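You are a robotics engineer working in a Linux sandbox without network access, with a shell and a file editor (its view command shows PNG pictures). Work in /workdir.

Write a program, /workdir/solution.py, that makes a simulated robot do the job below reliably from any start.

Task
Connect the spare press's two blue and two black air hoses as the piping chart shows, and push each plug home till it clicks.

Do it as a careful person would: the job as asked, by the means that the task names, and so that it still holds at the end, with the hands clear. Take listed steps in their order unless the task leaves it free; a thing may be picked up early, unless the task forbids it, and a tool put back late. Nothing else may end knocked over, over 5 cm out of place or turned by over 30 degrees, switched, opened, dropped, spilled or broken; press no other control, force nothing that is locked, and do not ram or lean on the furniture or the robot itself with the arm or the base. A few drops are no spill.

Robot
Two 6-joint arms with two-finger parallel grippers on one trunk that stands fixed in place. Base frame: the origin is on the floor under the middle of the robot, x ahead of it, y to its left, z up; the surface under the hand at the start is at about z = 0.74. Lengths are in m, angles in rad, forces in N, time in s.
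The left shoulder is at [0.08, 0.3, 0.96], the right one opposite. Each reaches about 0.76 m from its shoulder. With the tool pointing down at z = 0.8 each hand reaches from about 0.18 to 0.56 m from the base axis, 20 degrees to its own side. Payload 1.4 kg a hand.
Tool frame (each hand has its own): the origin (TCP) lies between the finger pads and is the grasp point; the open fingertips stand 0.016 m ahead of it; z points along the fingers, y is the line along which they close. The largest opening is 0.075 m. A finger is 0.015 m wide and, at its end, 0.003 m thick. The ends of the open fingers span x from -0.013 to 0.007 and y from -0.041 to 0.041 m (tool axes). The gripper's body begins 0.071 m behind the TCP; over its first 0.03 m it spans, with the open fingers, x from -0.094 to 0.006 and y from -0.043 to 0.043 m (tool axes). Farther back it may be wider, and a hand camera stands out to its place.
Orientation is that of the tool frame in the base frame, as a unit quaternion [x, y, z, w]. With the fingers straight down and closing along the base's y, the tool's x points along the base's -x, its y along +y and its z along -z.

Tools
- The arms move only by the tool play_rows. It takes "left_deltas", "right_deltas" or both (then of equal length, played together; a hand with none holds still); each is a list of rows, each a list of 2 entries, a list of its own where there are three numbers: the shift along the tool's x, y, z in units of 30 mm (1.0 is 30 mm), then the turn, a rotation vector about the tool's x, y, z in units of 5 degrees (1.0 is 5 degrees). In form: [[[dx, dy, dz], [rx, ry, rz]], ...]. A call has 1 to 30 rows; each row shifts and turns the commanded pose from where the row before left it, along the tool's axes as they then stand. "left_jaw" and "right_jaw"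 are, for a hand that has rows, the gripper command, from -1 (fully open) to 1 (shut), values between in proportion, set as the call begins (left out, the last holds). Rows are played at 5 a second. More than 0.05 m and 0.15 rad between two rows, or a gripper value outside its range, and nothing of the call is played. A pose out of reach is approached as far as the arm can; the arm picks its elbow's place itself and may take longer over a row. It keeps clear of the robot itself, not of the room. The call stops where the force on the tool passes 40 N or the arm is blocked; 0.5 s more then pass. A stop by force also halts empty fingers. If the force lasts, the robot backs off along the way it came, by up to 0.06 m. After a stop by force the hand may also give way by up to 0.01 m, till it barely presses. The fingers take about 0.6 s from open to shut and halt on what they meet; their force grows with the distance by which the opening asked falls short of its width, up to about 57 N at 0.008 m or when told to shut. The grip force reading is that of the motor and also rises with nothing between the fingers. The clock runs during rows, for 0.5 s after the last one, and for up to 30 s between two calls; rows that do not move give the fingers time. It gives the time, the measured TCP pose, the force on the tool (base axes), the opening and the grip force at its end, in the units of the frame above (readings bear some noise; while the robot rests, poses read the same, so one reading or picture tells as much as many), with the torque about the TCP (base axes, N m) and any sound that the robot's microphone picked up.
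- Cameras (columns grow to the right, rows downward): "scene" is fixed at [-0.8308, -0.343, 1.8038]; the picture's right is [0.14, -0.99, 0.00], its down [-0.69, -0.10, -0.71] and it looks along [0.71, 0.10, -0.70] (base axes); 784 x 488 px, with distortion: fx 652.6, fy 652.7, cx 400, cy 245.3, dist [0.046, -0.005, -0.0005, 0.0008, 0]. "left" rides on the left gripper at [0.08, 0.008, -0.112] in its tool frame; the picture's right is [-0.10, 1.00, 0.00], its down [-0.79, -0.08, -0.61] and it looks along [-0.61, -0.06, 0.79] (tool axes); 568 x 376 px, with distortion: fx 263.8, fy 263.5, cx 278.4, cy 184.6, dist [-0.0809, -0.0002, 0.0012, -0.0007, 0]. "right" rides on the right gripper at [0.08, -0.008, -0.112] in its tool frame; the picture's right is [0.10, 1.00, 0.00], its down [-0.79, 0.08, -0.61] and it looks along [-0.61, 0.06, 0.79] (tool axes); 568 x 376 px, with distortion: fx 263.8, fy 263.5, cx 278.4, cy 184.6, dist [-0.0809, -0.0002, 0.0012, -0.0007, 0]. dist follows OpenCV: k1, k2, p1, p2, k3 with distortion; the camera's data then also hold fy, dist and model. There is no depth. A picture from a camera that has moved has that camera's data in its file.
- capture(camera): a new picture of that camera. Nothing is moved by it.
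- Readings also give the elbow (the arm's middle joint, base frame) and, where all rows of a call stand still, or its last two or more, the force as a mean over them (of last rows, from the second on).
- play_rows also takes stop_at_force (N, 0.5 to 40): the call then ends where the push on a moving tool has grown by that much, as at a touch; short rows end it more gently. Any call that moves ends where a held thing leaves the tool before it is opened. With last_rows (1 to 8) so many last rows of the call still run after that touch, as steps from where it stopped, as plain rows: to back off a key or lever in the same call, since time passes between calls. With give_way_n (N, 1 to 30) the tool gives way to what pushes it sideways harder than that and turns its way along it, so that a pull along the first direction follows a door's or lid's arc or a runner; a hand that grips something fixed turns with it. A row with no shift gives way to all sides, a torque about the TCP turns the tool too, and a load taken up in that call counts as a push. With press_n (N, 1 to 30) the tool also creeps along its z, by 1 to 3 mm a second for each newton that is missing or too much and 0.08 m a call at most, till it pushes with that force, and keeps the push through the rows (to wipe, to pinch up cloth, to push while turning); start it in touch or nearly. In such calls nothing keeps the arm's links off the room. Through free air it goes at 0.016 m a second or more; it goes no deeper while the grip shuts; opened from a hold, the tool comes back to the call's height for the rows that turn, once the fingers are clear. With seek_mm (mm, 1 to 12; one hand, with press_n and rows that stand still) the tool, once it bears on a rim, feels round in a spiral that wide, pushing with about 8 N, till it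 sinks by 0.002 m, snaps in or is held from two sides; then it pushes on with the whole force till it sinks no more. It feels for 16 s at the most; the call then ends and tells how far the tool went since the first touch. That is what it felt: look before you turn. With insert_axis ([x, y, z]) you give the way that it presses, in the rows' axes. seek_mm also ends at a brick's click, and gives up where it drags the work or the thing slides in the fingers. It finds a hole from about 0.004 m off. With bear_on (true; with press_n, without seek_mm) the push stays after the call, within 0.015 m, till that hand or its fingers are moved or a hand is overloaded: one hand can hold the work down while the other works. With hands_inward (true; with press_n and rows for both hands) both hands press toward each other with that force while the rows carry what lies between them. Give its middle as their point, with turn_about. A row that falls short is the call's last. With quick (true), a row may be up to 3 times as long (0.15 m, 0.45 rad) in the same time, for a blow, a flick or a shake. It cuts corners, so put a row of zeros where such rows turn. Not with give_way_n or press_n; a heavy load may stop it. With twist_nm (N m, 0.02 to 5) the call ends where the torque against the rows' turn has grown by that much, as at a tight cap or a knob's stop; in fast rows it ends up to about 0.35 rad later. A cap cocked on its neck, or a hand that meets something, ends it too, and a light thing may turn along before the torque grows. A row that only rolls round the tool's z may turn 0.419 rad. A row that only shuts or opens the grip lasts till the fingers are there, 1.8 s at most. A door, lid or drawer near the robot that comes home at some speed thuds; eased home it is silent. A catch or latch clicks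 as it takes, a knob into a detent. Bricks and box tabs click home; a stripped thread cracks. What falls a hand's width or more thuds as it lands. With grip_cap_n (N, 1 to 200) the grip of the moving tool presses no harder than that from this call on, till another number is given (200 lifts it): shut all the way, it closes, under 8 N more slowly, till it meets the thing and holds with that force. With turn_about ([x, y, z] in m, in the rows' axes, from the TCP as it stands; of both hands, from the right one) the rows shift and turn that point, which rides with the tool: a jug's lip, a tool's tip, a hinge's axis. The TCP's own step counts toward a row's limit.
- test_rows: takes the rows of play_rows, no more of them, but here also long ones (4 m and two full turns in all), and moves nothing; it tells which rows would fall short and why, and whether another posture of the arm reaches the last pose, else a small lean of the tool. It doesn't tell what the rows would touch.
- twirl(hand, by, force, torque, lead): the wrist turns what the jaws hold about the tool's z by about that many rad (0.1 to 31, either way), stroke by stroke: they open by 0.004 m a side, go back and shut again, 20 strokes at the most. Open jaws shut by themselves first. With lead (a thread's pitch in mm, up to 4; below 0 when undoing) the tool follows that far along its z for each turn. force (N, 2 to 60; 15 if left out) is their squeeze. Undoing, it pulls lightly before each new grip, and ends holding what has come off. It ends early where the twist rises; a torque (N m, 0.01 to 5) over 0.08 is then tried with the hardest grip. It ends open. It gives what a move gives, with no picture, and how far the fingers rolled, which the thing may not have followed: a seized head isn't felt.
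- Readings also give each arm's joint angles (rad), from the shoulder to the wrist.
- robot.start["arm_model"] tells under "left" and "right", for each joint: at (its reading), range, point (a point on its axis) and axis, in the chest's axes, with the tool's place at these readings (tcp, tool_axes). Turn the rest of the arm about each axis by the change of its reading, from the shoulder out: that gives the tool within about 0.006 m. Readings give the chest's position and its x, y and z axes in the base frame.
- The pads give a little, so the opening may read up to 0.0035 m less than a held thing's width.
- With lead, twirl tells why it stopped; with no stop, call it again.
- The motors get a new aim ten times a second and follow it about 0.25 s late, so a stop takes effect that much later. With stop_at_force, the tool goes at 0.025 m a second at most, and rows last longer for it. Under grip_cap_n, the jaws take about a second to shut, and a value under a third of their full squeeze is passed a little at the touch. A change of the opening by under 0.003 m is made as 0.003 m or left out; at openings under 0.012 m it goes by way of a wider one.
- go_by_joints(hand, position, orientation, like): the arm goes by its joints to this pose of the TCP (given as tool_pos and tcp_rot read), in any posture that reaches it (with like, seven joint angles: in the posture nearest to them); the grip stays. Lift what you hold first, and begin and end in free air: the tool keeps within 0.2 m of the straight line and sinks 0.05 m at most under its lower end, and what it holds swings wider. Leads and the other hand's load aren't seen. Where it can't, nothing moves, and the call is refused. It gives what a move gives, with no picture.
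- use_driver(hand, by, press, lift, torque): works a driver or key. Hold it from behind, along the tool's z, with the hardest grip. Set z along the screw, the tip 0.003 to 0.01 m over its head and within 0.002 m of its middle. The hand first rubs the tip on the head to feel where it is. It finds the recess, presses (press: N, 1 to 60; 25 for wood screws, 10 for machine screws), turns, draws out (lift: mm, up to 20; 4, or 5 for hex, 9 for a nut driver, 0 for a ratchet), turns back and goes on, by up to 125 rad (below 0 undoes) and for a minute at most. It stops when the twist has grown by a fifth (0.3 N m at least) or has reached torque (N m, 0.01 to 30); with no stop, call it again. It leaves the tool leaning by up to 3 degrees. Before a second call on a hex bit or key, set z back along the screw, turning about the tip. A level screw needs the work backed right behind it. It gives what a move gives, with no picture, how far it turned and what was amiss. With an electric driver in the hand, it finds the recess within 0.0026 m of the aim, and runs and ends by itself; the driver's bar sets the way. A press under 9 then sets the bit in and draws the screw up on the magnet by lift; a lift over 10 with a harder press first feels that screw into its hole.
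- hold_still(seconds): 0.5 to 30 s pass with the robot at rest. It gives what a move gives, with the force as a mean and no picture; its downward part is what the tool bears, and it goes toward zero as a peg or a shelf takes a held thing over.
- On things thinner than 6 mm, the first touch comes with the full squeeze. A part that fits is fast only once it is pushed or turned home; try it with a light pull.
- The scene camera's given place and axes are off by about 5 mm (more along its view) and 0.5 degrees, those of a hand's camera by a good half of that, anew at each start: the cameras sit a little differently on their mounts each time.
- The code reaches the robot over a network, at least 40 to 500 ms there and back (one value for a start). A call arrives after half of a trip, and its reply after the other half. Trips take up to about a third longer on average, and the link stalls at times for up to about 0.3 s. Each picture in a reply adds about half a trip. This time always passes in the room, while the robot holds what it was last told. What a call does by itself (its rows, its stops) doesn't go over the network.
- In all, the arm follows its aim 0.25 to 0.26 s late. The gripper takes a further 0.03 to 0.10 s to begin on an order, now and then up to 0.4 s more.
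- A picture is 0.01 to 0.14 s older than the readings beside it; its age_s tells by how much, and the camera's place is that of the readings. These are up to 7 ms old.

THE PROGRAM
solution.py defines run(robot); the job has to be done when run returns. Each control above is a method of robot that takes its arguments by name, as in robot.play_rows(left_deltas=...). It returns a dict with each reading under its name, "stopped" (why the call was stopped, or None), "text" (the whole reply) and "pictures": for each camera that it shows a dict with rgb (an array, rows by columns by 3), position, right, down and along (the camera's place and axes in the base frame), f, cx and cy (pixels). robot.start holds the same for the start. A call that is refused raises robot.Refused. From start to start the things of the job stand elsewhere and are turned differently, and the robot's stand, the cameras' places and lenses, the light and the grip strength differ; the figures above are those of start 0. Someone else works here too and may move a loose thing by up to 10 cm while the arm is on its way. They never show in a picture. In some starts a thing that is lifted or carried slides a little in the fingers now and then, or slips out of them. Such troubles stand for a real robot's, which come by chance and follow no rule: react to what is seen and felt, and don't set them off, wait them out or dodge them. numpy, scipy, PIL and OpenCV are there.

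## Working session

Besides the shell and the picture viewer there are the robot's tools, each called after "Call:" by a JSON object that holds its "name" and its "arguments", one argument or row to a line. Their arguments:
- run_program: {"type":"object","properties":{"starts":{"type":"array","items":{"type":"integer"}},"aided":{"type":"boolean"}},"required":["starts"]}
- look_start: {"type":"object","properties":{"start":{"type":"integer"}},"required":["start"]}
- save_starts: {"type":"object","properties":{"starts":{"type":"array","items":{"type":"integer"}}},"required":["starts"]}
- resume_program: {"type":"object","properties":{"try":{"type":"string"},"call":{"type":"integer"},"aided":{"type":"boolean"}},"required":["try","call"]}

Start 0 reads:
time: 0.0
left_tool_pos: [0.306, 0.2972, 0.9774]
left_tcp_rot: [0.008, 1.0, -0.006, 0.001]
left_force: [0.0, 0.2, -0.1]
left_ft_torque: [-0.05, 0.01, -0.02]
left_width: 0.075
left_finger_force: 0.1
left_joint angles: [0.003, 0.066, 0.0, 1.768, 1.307, 1.559, -0.012]
left_elbow: [0.0971, 0.3001, 1.2229]
right_tool_pos: [0.2673, -0.3194, 0.9799]
right_tcp_rot: [-0.008, 1.0, 0.005, 0.0]
right_force: [-0.5, 0.2, 0.1]
right_ft_torque: [0.0, -0.04, 0.02]
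right_width: 0.075
right_finger_force: 0.0
right_joint angles: [-0.08, -0.075, 0.0, 1.899, 1.319, 1.56, -0.096]
right_elbow: [0.0598, -0.3001, 1.223]
chest position: [-0.0001, 0.0, 0.96]
chest axes: [[1.0, -0.0002, 0.0], [0.0002, 1.0, 0.0], [0.0, 0.0, 1.0]]
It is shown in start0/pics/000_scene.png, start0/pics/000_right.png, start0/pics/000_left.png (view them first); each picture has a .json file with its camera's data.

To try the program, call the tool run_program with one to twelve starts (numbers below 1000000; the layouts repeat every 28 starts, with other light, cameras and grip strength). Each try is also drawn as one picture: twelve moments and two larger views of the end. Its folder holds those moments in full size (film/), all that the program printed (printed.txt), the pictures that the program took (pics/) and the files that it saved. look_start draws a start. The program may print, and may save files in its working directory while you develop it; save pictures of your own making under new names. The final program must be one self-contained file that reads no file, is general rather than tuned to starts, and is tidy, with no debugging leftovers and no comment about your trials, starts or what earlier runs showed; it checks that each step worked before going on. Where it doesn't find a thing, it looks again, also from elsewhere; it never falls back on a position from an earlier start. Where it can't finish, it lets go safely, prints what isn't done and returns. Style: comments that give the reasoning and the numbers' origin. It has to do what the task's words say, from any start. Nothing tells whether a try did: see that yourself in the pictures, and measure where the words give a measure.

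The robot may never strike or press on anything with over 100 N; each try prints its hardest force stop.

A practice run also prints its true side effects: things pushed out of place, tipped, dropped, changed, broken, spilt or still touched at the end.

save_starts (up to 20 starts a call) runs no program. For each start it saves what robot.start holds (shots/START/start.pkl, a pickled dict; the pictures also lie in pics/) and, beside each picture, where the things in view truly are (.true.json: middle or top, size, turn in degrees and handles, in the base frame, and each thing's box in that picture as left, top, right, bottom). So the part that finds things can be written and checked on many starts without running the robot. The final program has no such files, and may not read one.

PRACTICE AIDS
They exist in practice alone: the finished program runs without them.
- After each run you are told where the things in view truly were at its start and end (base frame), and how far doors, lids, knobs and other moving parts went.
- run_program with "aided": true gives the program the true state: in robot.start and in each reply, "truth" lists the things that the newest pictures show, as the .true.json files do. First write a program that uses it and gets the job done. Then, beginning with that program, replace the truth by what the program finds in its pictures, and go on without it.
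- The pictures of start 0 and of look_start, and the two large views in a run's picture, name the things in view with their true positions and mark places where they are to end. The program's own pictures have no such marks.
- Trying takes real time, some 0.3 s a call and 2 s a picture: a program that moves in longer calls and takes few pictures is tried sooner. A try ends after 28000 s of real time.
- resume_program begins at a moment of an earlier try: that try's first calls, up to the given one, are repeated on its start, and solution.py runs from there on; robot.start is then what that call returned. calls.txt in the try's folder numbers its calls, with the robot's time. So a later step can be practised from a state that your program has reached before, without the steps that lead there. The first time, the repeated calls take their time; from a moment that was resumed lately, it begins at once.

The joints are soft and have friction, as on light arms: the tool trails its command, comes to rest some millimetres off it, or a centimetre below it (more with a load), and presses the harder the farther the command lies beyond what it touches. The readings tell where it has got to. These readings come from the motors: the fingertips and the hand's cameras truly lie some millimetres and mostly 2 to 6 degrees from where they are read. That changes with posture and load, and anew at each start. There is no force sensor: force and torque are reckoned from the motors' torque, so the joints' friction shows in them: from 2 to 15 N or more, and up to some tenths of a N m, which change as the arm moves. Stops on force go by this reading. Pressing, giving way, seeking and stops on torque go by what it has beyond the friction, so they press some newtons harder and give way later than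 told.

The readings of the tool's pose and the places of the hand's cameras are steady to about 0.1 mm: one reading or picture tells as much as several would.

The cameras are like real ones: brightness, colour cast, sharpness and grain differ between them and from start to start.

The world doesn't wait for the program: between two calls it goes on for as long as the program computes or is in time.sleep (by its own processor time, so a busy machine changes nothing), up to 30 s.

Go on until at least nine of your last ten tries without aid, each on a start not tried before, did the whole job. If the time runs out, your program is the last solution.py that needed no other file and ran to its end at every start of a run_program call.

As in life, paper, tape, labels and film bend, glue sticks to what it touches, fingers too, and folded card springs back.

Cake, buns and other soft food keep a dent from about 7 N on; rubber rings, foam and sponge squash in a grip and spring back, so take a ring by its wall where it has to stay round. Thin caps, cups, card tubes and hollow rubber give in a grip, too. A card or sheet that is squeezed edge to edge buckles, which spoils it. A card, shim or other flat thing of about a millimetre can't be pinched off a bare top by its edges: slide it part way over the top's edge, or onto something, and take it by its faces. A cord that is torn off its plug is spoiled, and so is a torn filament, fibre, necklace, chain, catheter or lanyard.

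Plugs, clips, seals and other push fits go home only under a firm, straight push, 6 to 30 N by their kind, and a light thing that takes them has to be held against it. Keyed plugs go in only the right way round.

```bash
cd /workdir; ls -laR . | head -50; cat start0/pics/*.json; nproc; python3 -V; python3 -c "import cv2, scipy, numpy; print(cv2.__version__, scipy.__version__, numpy.__version__)"
```

```text
.:
total 16
drwxr-xr-x  4 agent agent 4096 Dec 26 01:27 .
drwxr-xr-x 22 root  root  4096 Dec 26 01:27 ..
drwxr-xr-x  2 agent agent 4096 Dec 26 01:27 pics
drwxr-xr-x  3 agent agent 4096 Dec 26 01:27 start0

./pics:
total 8
drwxr-xr-x 2 agent agent 4096 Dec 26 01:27 .
drwxr-xr-x 4 agent agent 4096 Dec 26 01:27 ..

./start0:
total 12
drwxr-xr-x 3 agent agent 4096 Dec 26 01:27 .
drwxr-xr-x 4 agent agent 4096 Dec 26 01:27 ..
drwxr-xr-x 2 agent agent 4096 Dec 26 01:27 pics

./start0/pics:
total 1084
drwxr-xr-x 2 agent agent   4096 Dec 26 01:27 .
drwxr-xr-x 3 agent agent   4096 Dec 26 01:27 ..
-rw-r--r-- 1 agent agent    280 Jan  1  1970 000_left.json
-rw-r--r-- 1 agent agent 306055 Jan  1  1970 000_left.png
-rw-r--r-- 1 agent agent    278 Jan  1  1970 000_right.json
-rw-r--r-- 1 agent agent 308540 Jan  1  1970 000_right.png
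-rw-r--r-- 1 agent agent    276 Jan  1  1970 000_scene.json
-rw-r--r-- 1 agent agent 469587 Jan  1  1970 000_scene.png
{"position": [0.2263, 0.3085, 1.0889], "right": [0.1139, 0.9934, -0.0143], "down": [0.7863, -0.0814, 0.6124], "along": [0.6073, -0.0809, -0.7903], "f": 263.8, "cx": 278.4, "cy": 184.6, "fy": 263.5, "dist": [-0.0809, -0.0002, 0.0012, -0.0007, 0], "model": "radial", "age_s": 0.104}{"position": [0.1876, -0.3299, 1.0921], "right": [-0.1125, 0.9936, 0.009], "down": [0.7878, 0.0837, 0.6102], "along": [0.6056, 0.0758, -0.7922], "f": 263.8, "cx": 278.4, "cy": 184.6, "fy": 263.5, "dist": [-0.0809, -0.0002, 0.0012, -0.0007, 0], "model": "radial", "age_s": 0.111}{"position": [-0.8308, -0.343, 1.8038], "right": [0.1388, -0.9903, 0.0], "down": [-0.6947, -0.0973, -0.7127], "along": [0.7058, 0.0989, -0.7015], "f": 652.6, "cx": 400.0, "cy": 245.3, "fy": 652.7, "dist": [0.046, -0.005, -0.0005, 0.0008, 0], "model": "radial", "age_s": 0.121}2
Python 3.13.15
4.12.0 1.16.1 2.3.5
```

View /workdir/start0/pics/000_scene.png

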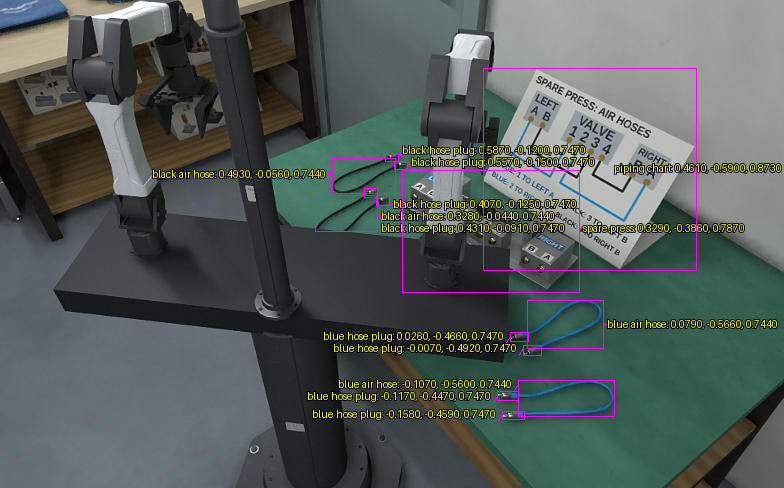

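View /workdir/start0/pics/000_right.png

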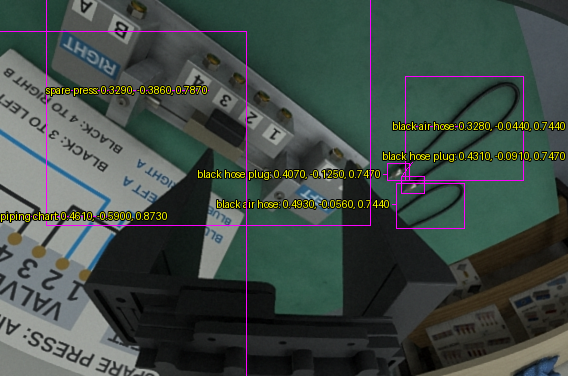

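View /workdir/start0/pics/000_left.png

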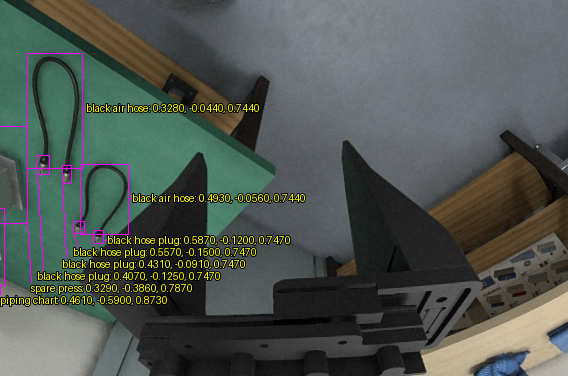

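Call:
{"name": "save_starts", "arguments": {
  "starts": [0,1,2,3,4,5,6,7,8,9,10,11,12,13,14,15,16,17,18,19]
}}

```text
shots/0: start.pkl, pics/000_scene.true.json, pics/000_right.true.json, pics/000_left.true.json
shots/1: start.pkl, pics/000_scene.true.json, pics/000_right.true.json, pics/000_left.true.json
shots/2: start.pkl, pics/000_scene.true.json, pics/000_right.true.json, pics/000_left.true.json
shots/3: start.pkl, pics/000_scene.true.json, pics/000_right.true.json, pics/000_left.true.json
shots/4: start.pkl, pics/000_scene.true.json, pics/000_right.true.json, pics/000_left.true.json
shots/5: start.pkl, pics/000_scene.true.json, pics/000_right.true.json, pics/000_left.true.json
shots/6: start.pkl, pics/000_scene.true.json, pics/000_right.true.json, pics/000_left.true.json
shots/7: start.pkl, pics/000_scene.true.json, pics/000_right.true.json, pics/000_left.true.json
shots/8: start.pkl, pics/000_scene.true.json, pics/000_right.true.json, pics/000_left.true.json
shots/9: start.pkl, pics/000_scene.true.json, pics/000_right.true.json, pics/000_left.true.json
shots/10: start.pkl, pics/000_scene.true.json, pics/000_right.true.json, pics/000_left.true.json
shots/11: start.pkl, pics/000_scene.true.json, pics/000_right.true.json, pics/000_left.true.json
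shots/12: start.pkl, pics/000_scene.true.json, pics/000_right.true.json, pics/000_left.true.json
shots/13: start.pkl, pics/000_scene.true.json, pics/000_right.true.json, pics/000_left.true.json
shots/14: start.pkl, pics/000_scene.true.json, pics/000_right.true.json, pics/000_left.true.json
shots/15: start.pkl, pics/000_scene.true.json, pics/000_right.true.json, pics/000_left.true.json
shots/16: start.pkl, pics/000_scene.true.json, pics/000_right.true.json, pics/000_left.true.json
shots/17: start.pkl, pics/000_scene.true.json, pics/000_right.true.json, pics/000_left.true.json
shots/18: start.pkl, pics/000_scene.true.json, pics/000_right.true.json, pics/000_left.true.json
shots/19: start.pkl, pics/000_scene.true.json, pics/000_right.true.json, pics/000_left.true.json
```

Call:
{"name": "save_starts", "arguments": {
  "starts": [20,21,22,23,24,25,26,27]
}}

```text
shots/20: start.pkl, pics/000_scene.true.json, pics/000_right.true.json, pics/000_left.true.json
shots/21: start.pkl, pics/000_scene.true.json, pics/000_right.true.json, pics/000_left.true.json
shots/22: start.pkl, pics/000_scene.true.json, pics/000_right.true.json, pics/000_left.true.json
shots/23: start.pkl, pics/000_scene.true.json, pics/000_right.true.json, pics/000_left.true.json
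shots/24: start.pkl, pics/000_scene.true.json, pics/000_right.true.json, pics/000_left.true.json
shots/25: start.pkl, pics/000_scene.true.json, pics/000_right.true.json, pics/000_left.true.json
shots/26: start.pkl, pics/000_scene.true.json, pics/000_right.true.json, pics/000_left.true.json
shots/27: start.pkl, pics/000_scene.true.json, pics/000_right.true.json, pics/000_left.true.json
```

```bash
cd /workdir; ls shots/0/pics; cat shots/0/pics/000_scene.true.json; echo; python3 -c "
import pickle
s=pickle.load(open('shots/0/start.pkl','rb'))
for k,v in s.items():
    if k=='pictures':
        for c,p in v.items(): print(c,{a:(b if a!='rgb' else b.shape) for a,b in p.items()})
    else: print(k,':',v)
"
```

```text
000_left.json
000_left.png
000_left.true.json
000_right.json
000_right.png
000_right.true.json
000_scene.json
000_scene.png
000_scene.true.json
{"time_s": 0.0, "things": [{"name": "blue air hose", "centre": [-0.107, -0.56, 0.744], "corners": [[-0.153, -0.476, 0.747], [-0.103, -0.638, 0.743], [-0.063, -0.624, 0.744], [-0.115, -0.465, 0.746]], "top_z": 0.747, "box": [518, 380, 614, 416]}, {"name": "blue hose plug", "centre": [-0.158, -0.459, 0.747], "size": [0.014, 0.014, 0.04], "yaw": -166.0, "tilt": 91, "foot_top_z": [0.737, 0.757], "box": [502, 411, 524, 419]}, {"name": "blue hose plug", "centre": [-0.117, -0.447, 0.747], "size": [0.014, 0.014, 0.04], "yaw": -175.0, "tilt": 95, "foot_top_z": [0.736, 0.758], "box": [497, 391, 518, 400]}, {"name": "blue air hose", "centre": [0.079, -0.566, 0.744], "corners": [[0.004, -0.506, 0.747], [0.113, -0.636, 0.743], [0.144, -0.616, 0.744], [0.035, -0.481, 0.746]], "top_z": 0.747, "box": [527, 300, 603, 348]}, {"name": "blue hose plug", "centre": [-0.007, -0.492, 0.747], "size": [0.014, 0.014, 0.04], "yaw": -144.0, "tilt":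 91, "foot_top_z": [0.737, 0.757], "box": [523, 345, 541, 355]}, {"name": "blue hose plug", "centre": [0.026, -0.466, 0.747], "size": [0.014, 0.014, 0.04], "yaw": -152.0, "tilt": 95, "foot_top_z": [0.736, 0.758], "box": [510, 332, 528, 341]}, {"name": "black air hose", "centre": [0.493, -0.056, 0.744], "corners": [[0.45, 0.011, 0.743], [0.424, -0.014, 0.745], [0.546, -0.136, 0.746], [0.575, -0.107, 0.746]], "top_z": 0.746, "box": [332, 158, 395, 193]}, {"name": "black hose plug", "centre": [0.587, -0.12, 0.747], "size": [0.014, 0.014, 0.04], "yaw": 42.0, "tilt": 91, "foot_top_z": [0.737, 0.757], "box": [385, 153, 398, 161]}, {"name": "black hose plug", "centre": [0.557, -0.15, 0.747], "size": [0.014, 0.014, 0.04], "yaw": 34.0, "tilt": 95, "foot_top_z": [0.736, 0.758], "box": [394, 161, 407, 169]}, {"name": "black air hose", "centre": [0.328, -0.044, 0.744], "corners": [[0.273, 0.014, 0.743], [0.252, -0.015, 0.745], [0.394, -0.113, 0.746], [0.417, -0.081, 0.746]], "top_z": 0.746, "box": [315, 195, 377, 231]}, {"name": "black hose plug", "centre": [0.431, -0.091, 0.747], "size": [0.014, 0.014, 0.04], "yaw": 52.0, "tilt": 91, "foot_top_z": [0.737, 0.757], "box": [364, 188, 377, 197]}, {"name": "black hose plug", "centre": [0.407, -0.125, 0.747], "size": [0.014, 0.014, 0.04], "yaw": 44.0, "tilt": 95, "foot_top_z": [0.736, 0.758], "box": [376, 195, 389, 205]}, {"name": "spare press", "centre": [0.329, -0.386, 0.787], "size": [0.42, 0.13, 0.094], "yaw": -123.0, "tilt": 0, "foot_top_z": [0.74, 0.834], "box": [402, 170, 579, 292]}, {"name": "piping chart", "centre": [0.461, -0.59, 0.873], "size": [0.42, 0.193, 0.265], "yaw": -131.0, "tilt": 0, "foot_top_z": [0.74, 1.005], "box": [483, 68, 696, 270]}]}
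stopped : None
text : time: 0.0
left_tool_pos: [0.306, 0.2972, 0.9774]
left_tcp_rot: [0.008, 1.0, -0.006, 0.001]
left_force: [0.0, 0.2, -0.1]
left_ft_torque: [-0.05, 0.01, -0.02]
left_width: 0.075
left_finger_force: 0.1
left_joint angles: [0.003, 0.066, 0.0, 1.768, 1.307, 1.559, -0.012]
left_elbow: [0.0971, 0.3001, 1.2229]
right_tool_pos: [0.2673, -0.3194, 0.9799]
right_tcp_rot: [-0.008, 1.0, 0.005, 0.0]
right_force: [-0.5, 0.2, 0.1]
right_ft_torque: [0.0, -0.04, 0.02]
right_width: 0.075
right_finger_force: 0.0
right_joint angles: [-0.08, -0.075, 0.0, 1.899, 1.319, 1.56, -0.096]
right_elbow: [0.0598, -0.3001, 1.223]
chest position: [-0.0001, 0.0, 0.96]
chest axes: [[1.0, -0.0002, 0.0], [0.0002, 1.0, 0.0], [0.0, 0.0, 1.0]]
time : 0.0
left_tool_pos : [0.306, 0.2972, 0.9774]
left_tcp_rot : [0.008, 1.0, -0.006, 0.001]
left_force : [0.0, 0.2, -0.1]
left_ft_torque : [-0.05, 0.01, -0.02]
left_width : 0.075
left_finger_force : 0.1
left_joint angles : [0.003, 0.066, 0.0, 1.768, 1.307, 1.559, -0.012]
left_elbow : [0.0971, 0.3001, 1.2229]
right_tool_pos : [0.2673, -0.3194, 0.9799]
right_tcp_rot : [-0.008, 1.0, 0.005, 0.0]
right_force : [-0.5, 0.2, 0.1]
right_ft_torque : [0.0, -0.04, 0.02]
right_width : 0.075
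right_finger_force : 0.0
right_joint angles : [-0.08, -0.075, 0.0, 1.899, 1.319, 1.56, -0.096]
right_elbow : [0.0598, -0.3001, 1.223]
chest position : [-0.0001, 0.0, 0.96]
chest axes : [[1.0, -0.0002, 0.0], [0.0002, 1.0, 0.0], [0.0, 0.0, 1.0]]
scene {'position': array([-0.8308, -0.343 ,  1.8038]), 'right': array([ 0.1388, -0.9903,  0.    ]), 'down': array([-0.6947, -0.0973, -0.7127]), 'along': array([ 0.7058,  0.0989, -0.7015]), 'f': 652.6, 'cx': 400.0, 'cy': 245.3, 'fy': 652.7, 'dist': array([ 0.046 , -0.005 , -0.0005,  0.0008,  0.    ]), 'model': 'radial', 'age_s': 0.121, 'rgb': (488, 784, 3)}
right {'position': array([ 0.1876, -0.3299,  1.0921]), 'right': array([-0.1125,  0.9936,  0.009 ]), 'down': array([0.7878, 0.0837, 0.6102]), 'along': array([ 0.6056,  0.0758, -0.7922]), 'f': 263.8, 'cx': 278.4, 'cy': 184.6, 'fy': 263.5, 'dist': array([-0.0809, -0.0002,  0.0012, -0.0007,  0.    ]), 'model': 'radial', 'age_s': 0.111, 'rgb': (376, 568, 3)}
left {'position': array([0.2263, 0.3085, 1.0889]), 'right': array([ 0.1139,  0.9934, -0.0143]), 'down': array([ 0.7863, -0.0814,  0.6124]), 'along': array([ 0.6073, -0.0809, -0.7903]), 'f': 263.8, 'cx': 278.4, 'cy': 184.6, 'fy': 263.5, 'dist': array([-0.0809, -0.0002,  0.0012, -0.0007,  0.    ]), 'model': 'radial', 'age_s': 0.104, 'rgb': (376, 568, 3)}
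arm_model : {'left': {'at': [0.00436, 0.06597, 0.0, 1.76749, 1.30673, 1.55788, -0.01152], 'range': [[-2.58309, 3.01942], [-1.53589, 2.05949], [0.0, 0.0], [0.03491, 3.05433], [-1.53589, 1.53589], [0.03491, 3.10669], [-2.05949, 2.05949]], 'point': [[0.06, 0.3, -0.0409], [0.08, 0.2999, 0.0], [0.08, 0.2999, 0.0], [0.0974, 0.2998, 0.2634], [0.3496, 0.2987, 0.2577], [0.3892, 0.2986, 0.1838], [0.3497, 0.2983, 0.1484]], 'axis': [[0.0, 0.0, -1.0], [0.0043, 1.0, 0.0], [0.0, 0.0, 0.0], [0.0043, 1.0, 0.0], [0.0043, 1.0, 0.0], [1.0, -0.0043, 0.0013], [-0.0013, 0.0129, 0.9999]], 'slides': [False, False, False, False, False, False, False], 'tcp': [0.3059, 0.2973, 0.0174], 'tool_axes': [[-0.9999, 0.0159, -0.0015], [0.0159, 0.9998, -0.0129], [0.0013, -0.0129, -0.9999]]}, 'right': {'at': [-0.08063, -0.07522, 0.0, 1.89857, 1.31982, 1.56067, -0.09634], 'range': [[-2.58309, 3.01942], [-1.53589, 2.05949], [0.0, 0.0], [0.03491, 3.05433], [-1.53589, 1.53589], [0.03491, 3.10669], [-2.05949, 2.05949]], 'point': [[0.06, -0.3, -0.0409], [0.0799, -0.3016, 0.0], [0.0799, -0.3016, 0.0], [0.0602, -0.3, 0.2633], [0.3116, -0.3203, 0.2601], [0.3508, -0.3235, 0.1861], [0.3114, -0.32, 0.1508]], 'axis': [[0.0, 0.0, 1.0], [0.0805, 0.9968, 0.0], [0.0, 0.0, 0.0], [0.0805, 0.9968, 0.0], [0.0805, 0.9968, 0.0], [-0.9968, 0.0805, 0.0015], [-0.0007, 0.0101, -0.9999]], 'slides': [False, False, False, False, False, False, False], 'tcp': [0.2674, -0.3193, 0.0199], 'tool_axes': [[-0.9999, -0.0157, 0.0005], [-0.0157, 0.9998, 0.0101], [-0.0007, 0.0101, -0.9999]]}}
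```

```bash
cd /workdir; mkdir -p dev; cat > dev/montage.py <<'E'
import sys, cv2, numpy as np
def montage(ims, cols, scale=1.0, labels=None):
    out=[]
    h=max(i.shape[0] for i in ims); w=max(i.shape[1] for i in ims)
    for k,i in enumerate(ims):
        c=np.zeros((h,w,3),np.uint8); c[:i.shape[0],:i.shape[1]]=i
        c=cv2.resize(c,None,fx=scale,fy=scale,interpolation=cv2.INTER_AREA if scale<1 else cv2.INTER_CUBIC)
        if labels: cv2.putText(c,str(labels[k]),(3,14),0,0.5,(0,255,255),1)
        out.append(c)
    while len(out)%cols: out.append(np.zeros_like(out[0]))
    return np.vstack([np.hstack(out[r:r+cols]) for r in range(0,len(out),cols)])
if __name__=='__main__':
    o,cols,sc=sys.argv[1],int(sys.argv[2]),float(sys.argv[3])
    fs=sys.argv[4:]
    cv2.imwrite(o,montage([cv2.imread(f) for f in fs],cols,sc,[f.split('/')[-1] if 'shots' not in f else f.split('/')[1] for f in fs]))
E
python3 dev/montage.py dev/m.png 3 0.8 $(for i in 0 1 2 3 4 5 6 7 8 9 10 11; do echo shots/$i/pics/000_scene.png; done)
python3 - <<'E'
import json,pickle,numpy as np
for s in range(28):
    T={}
    t=json.load(open(f'shots/{s}/pics/000_scene.true.json'))['things']
    st=pickle.load(open(f'shots/{s}/start.pkl','rb'))
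    p=[x for x in t if x['name']=='spare press']; c=[x for x in t if x['name']=='piping chart']
    print(s,len(t),'press',[(x['centre'],x['yaw']) for x in p],'chart',[(x['centre'][:2],x['yaw']) for x in c],'cam',st['pictures']['scene']['position'])
E
```

```text
0 14 press [([0.329, -0.386, 0.787], -123.0)] chart [([0.461, -0.59], -131.0)] cam [-0.8308 -0.343   1.8038]
1 14 press [([0.278, 0.456, 0.787], -37.0)] chart [([0.438, 0.612], -48.0)] cam [-0.812   0.3964  2.2817]
2 14 press [([0.517, -0.001, 0.787], -87.0)] chart [([0.72, -0.017], -91.0)] cam [-0.1386  0.9513  1.5998]
3 14 press [([0.308, -0.402, 0.787], -130.0)] chart [([0.434, -0.576], -134.0)] cam [-0.5512 -0.6268  1.4848]
4 13 press [([0.506, 0.043, 0.787], -98.0)] chart [] cam [0.155  0.3725 1.7734]
5 14 press [([0.325, -0.383, 0.787], -128.0)] chart [([0.483, -0.569], -143.0)] cam [-0.5085 -0.6296  1.4036]
6 13 press [([0.495, 0.034, 0.787], -96.0)] chart [] cam [0.1557 1.1165 1.5494]
7 13 press [([0.49, 0.014, 0.787], -77.0)] chart [] cam [ 0.1489 -0.8318  1.1379]
8 13 press [([0.53, 0.024, 0.787], -94.0)] chart [] cam [ 0.1302 -0.8525  1.2361]
9 14 press [([0.239, 0.46, 0.787], -53.0)] chart [([0.443, 0.583], -45.0)] cam [-0.4614  0.4773  1.6366]
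10 13 press [([0.5, -0.011, 0.787], -87.0)] chart [] cam [ 0.0348 -0.7812  1.2696]
11 14 press [([0.245, 0.467, 0.787], -54.0)] chart [([0.455, 0.575], -42.0)] cam [-0.5028  0.5588  1.5148]
12 14 press [([0.322, -0.415, 0.787], -134.0)] chart [([0.467, -0.553], -135.0)] cam [-0.4597 -0.6983  1.4578]
13 14 press [([0.247, 0.447, 0.787], -49.0)] chart [([0.459, 0.595], -44.0)] cam [-0.3561  0.6341  1.6389]
14 14 press [([0.275, -0.437, 0.787], -129.0)] chart [([0.441, -0.594], -135.0)] cam [-0.4297 -0.6174  1.5518]
15 13 press [([0.537, 0.003, 0.787], -91.0)] chart [] cam [0.1566 0.9327 1.0637]
16 14 press [([0.279, -0.431, 0.787], -140.0)] chart [([0.464, -0.562], -142.0)] cam [-0.828  -0.4249  1.8248]
17 14 press [([0.269, 0.469, 0.787], -53.0)] chart [([0.457, 0.597], -45.0)] cam [ 0.5881 -0.4936  1.5504]
18 14 press [([0.279, -0.438, 0.789], -137.0)] chart [([0.486, -0.559], -130.0)] cam [-0.9063 -0.9418  1.3094]
19 13 press [([0.519, 0.024, 0.787], -85.0)] chart [] cam [0.2486 0.7212 1.5153]
20 14 press [([0.272, -0.431, 0.789], -123.0)] chart [([0.445, -0.609], -138.0)] cam [-0.7408 -0.2363  2.2698]
21 14 press [([0.242, 0.469, 0.787], -56.0)] chart [([0.449, 0.584], -44.0)] cam [-1.1199  0.8381  1.8845]
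22 12 press [([0.29, -0.431, 0.787], -130.0)] chart [([0.446, -0.58], -137.0)] cam [0.5523 0.2632 1.5462]
23 13 press [([0.52, 0.015, 0.787], -88.0)] chart [] cam [0.1116 0.7655 1.4851]
24 13 press [([0.506, 0.03, 0.789], -79.0)] chart [] cam [0.1958 0.3107 1.8061]
25 14 press [([0.281, -0.42, 0.787], -131.0)] chart [([0.437, -0.596], -141.0)] cam [-0.4566 -0.6485  1.4161]
26 14 press [([0.264, 0.479, 0.787], -40.0)] chart [([0.42, 0.617], -48.0)] cam [-0.8268  0.6515  1.7426]
27 14 press [([0.32, -0.419, 0.787], -143.0)] chart [([0.457, -0.574], -135.0)] cam [-0.4983 -0.726   1.4226]
```

View /workdir/dev/m.png

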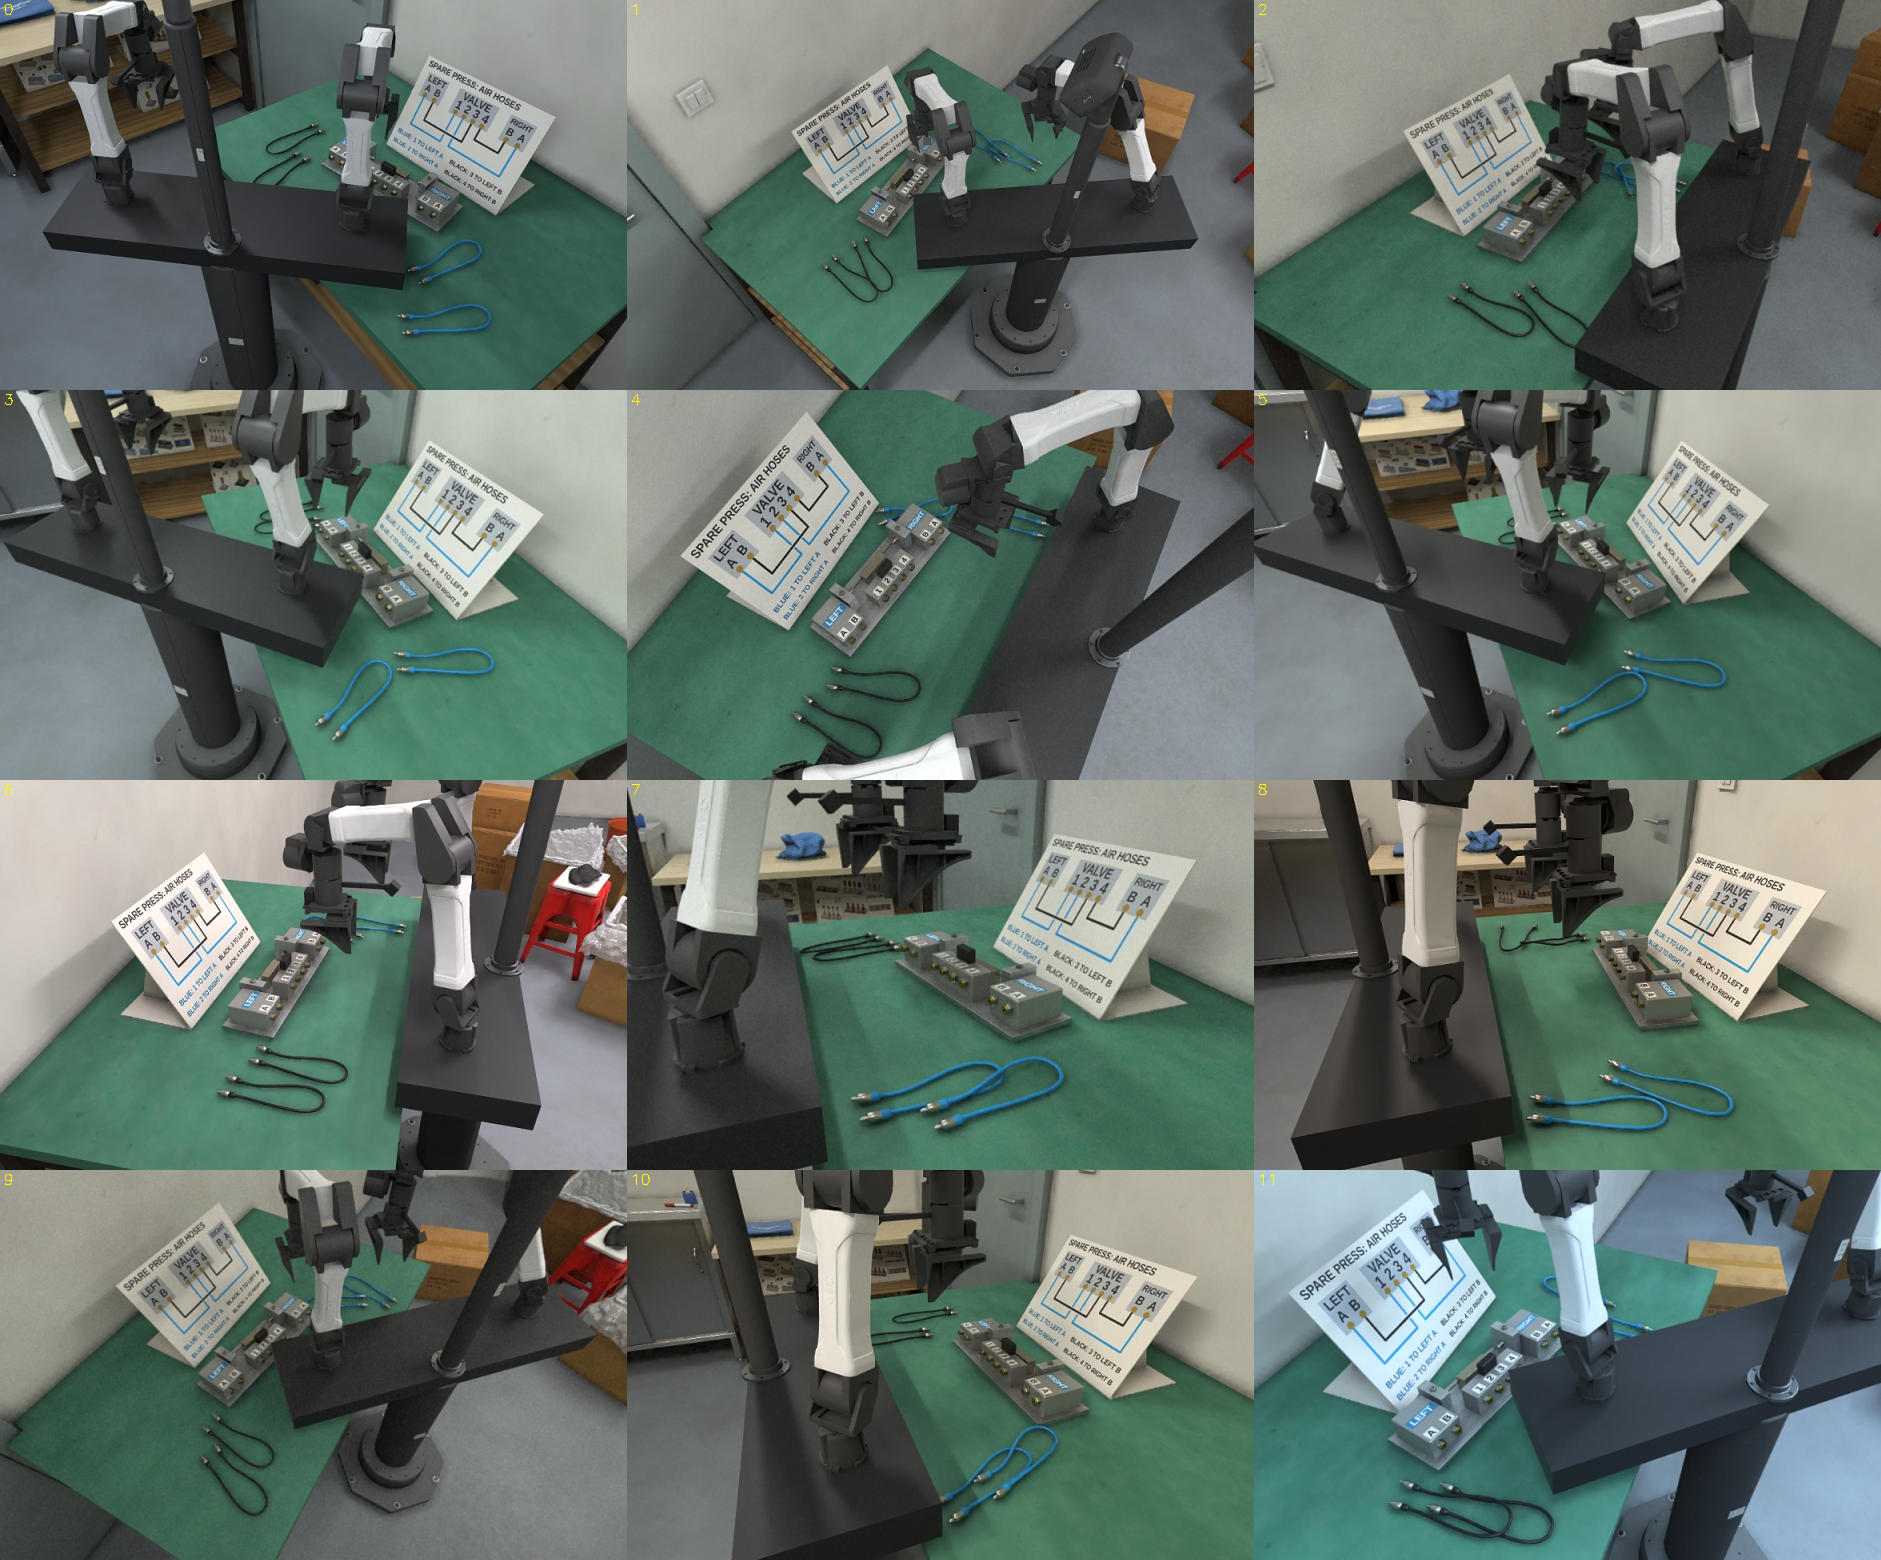

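```bash
cd /workdir; python3 dev/montage.py dev/m.png 4 0.62 $(for i in $(seq 12 27); do echo shots/$i/pics/000_scene.png; done)
python3 - <<'E'
import cv2,numpy as np
a=cv2.imread('shots/7/pics/000_scene.png')[130:460,200:740]
cv2.imwrite('dev/z.png',cv2.resize(a,None,fx=3,fy=3,interpolation=cv2.INTER_CUBIC))
E
```

```text
(no output)
```

View /workdir/dev/m.png

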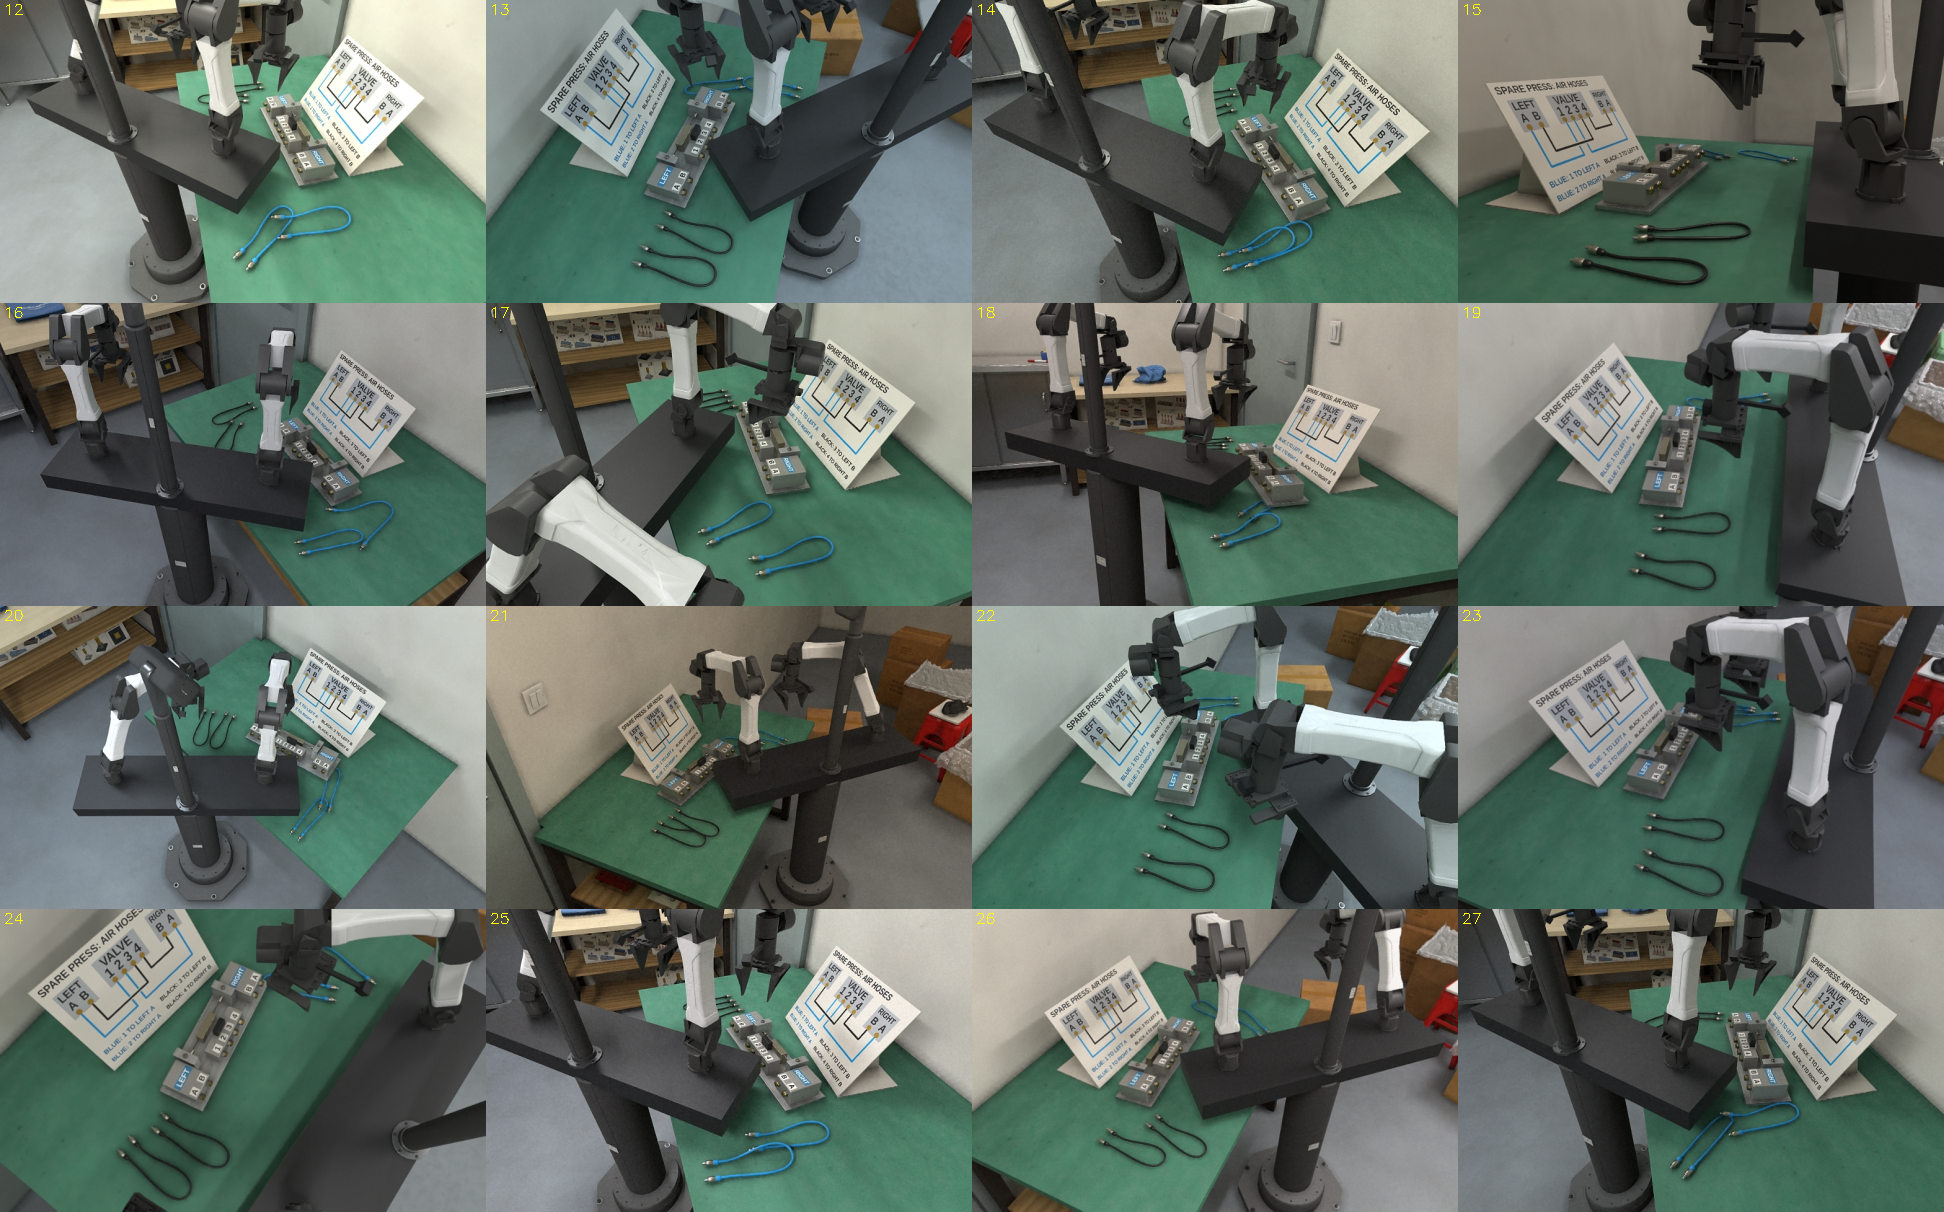

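View /workdir/dev/z.png

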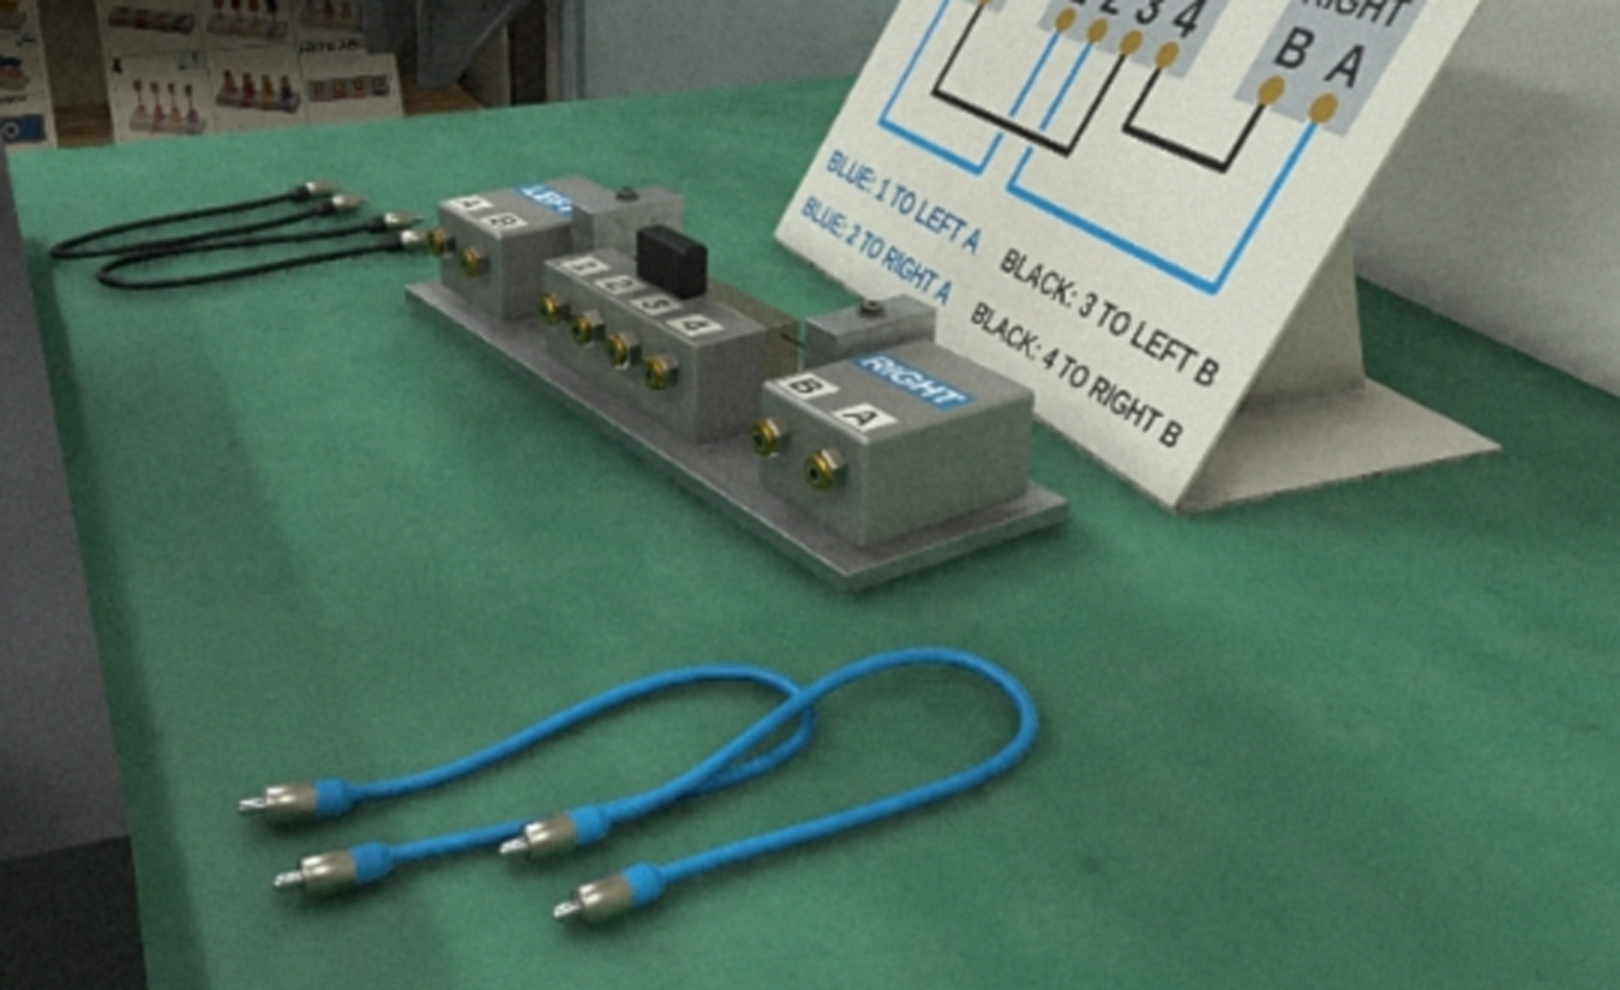

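```bash
cd /workdir; python3 -c "import matplotlib; print(matplotlib.__version__)"; python3 -c "import mujoco" ; pip list 2>/dev/null | head -40; free -g
cat > dev/layouts.py <<'E'
import json,numpy as np,cv2,sys
sys.path.insert(0,'dev')
from montage import montage
def truth(s):
    out=[]
    for c in ('scene','left','right'):
        for t in json.load(open(f'shots/{s}/pics/000_{c}.true.json'))['things']:
            if not any(t['name']==o['name'] and t['centre']==o['centre'] for o in out): out.append(t)
    return out
if __name__=='__main__':
    ims=[]
    S=200
    for s in range(28):
        im=np.full((300,380,3),255,np.uint8)
        P=lambda p:(int(190-p[1]*S),int(200-p[0]*S))
        for y in (.3,-.3):
            cv2.circle(im,P((.06,y)),4,(0,0,255),-1); cv2.circle(im,P((.06,y)),int(.5*S),(200,200,255),1)
        cv2.rectangle(im,P((-.12,.41)),P((.13,-.41)),(150,150,150),1)
        for t in truth(s):
            c=np.array(t['centre'][:2]); col=(255,100,0) if 'blue' in t['name'] else (0,0,0)
            if 'corners' in t:
                cv2.polylines(im,[np.array([P(p) for p in t['corners']])],True,col,1)
            elif 'plug' in t['name']:
                cv2.circle(im,P(c),2,(0,160,0),-1)
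            else:
                a=np.radians(t['yaw']);u=np.array([np.cos(a),np.sin(a)]);v=np.array([-u[1],u[0]])
                cv2.polylines(im,[np.array([P(c+u*i*t['size'][0]/2+v*j*t['size'][1]/2) for i,j in((1,1),(1,-1),(-1,-1),(-1,1))])],True,(0,120,200),1)
        cv2.putText(im,str(s),(5,20),0,.6,(0,0,0),2)
        ims.append(im)
    cv2.imwrite('dev/m.png',montage(ims,5))
E
python3 dev/layouts.py
```

```text
               total        used        free      shared  buff/cache   available
Mem:               3           0           3           0           0           3
Swap:              0           0           0Traceback (most recent call last):
  File "<string>", line 1, in <module>
    import matplotlib; print(matplotlib.__version__)
    ^^^^^^^^^^^^^^^^^
ModuleNotFoundError: No module named 'matplotlib'
```

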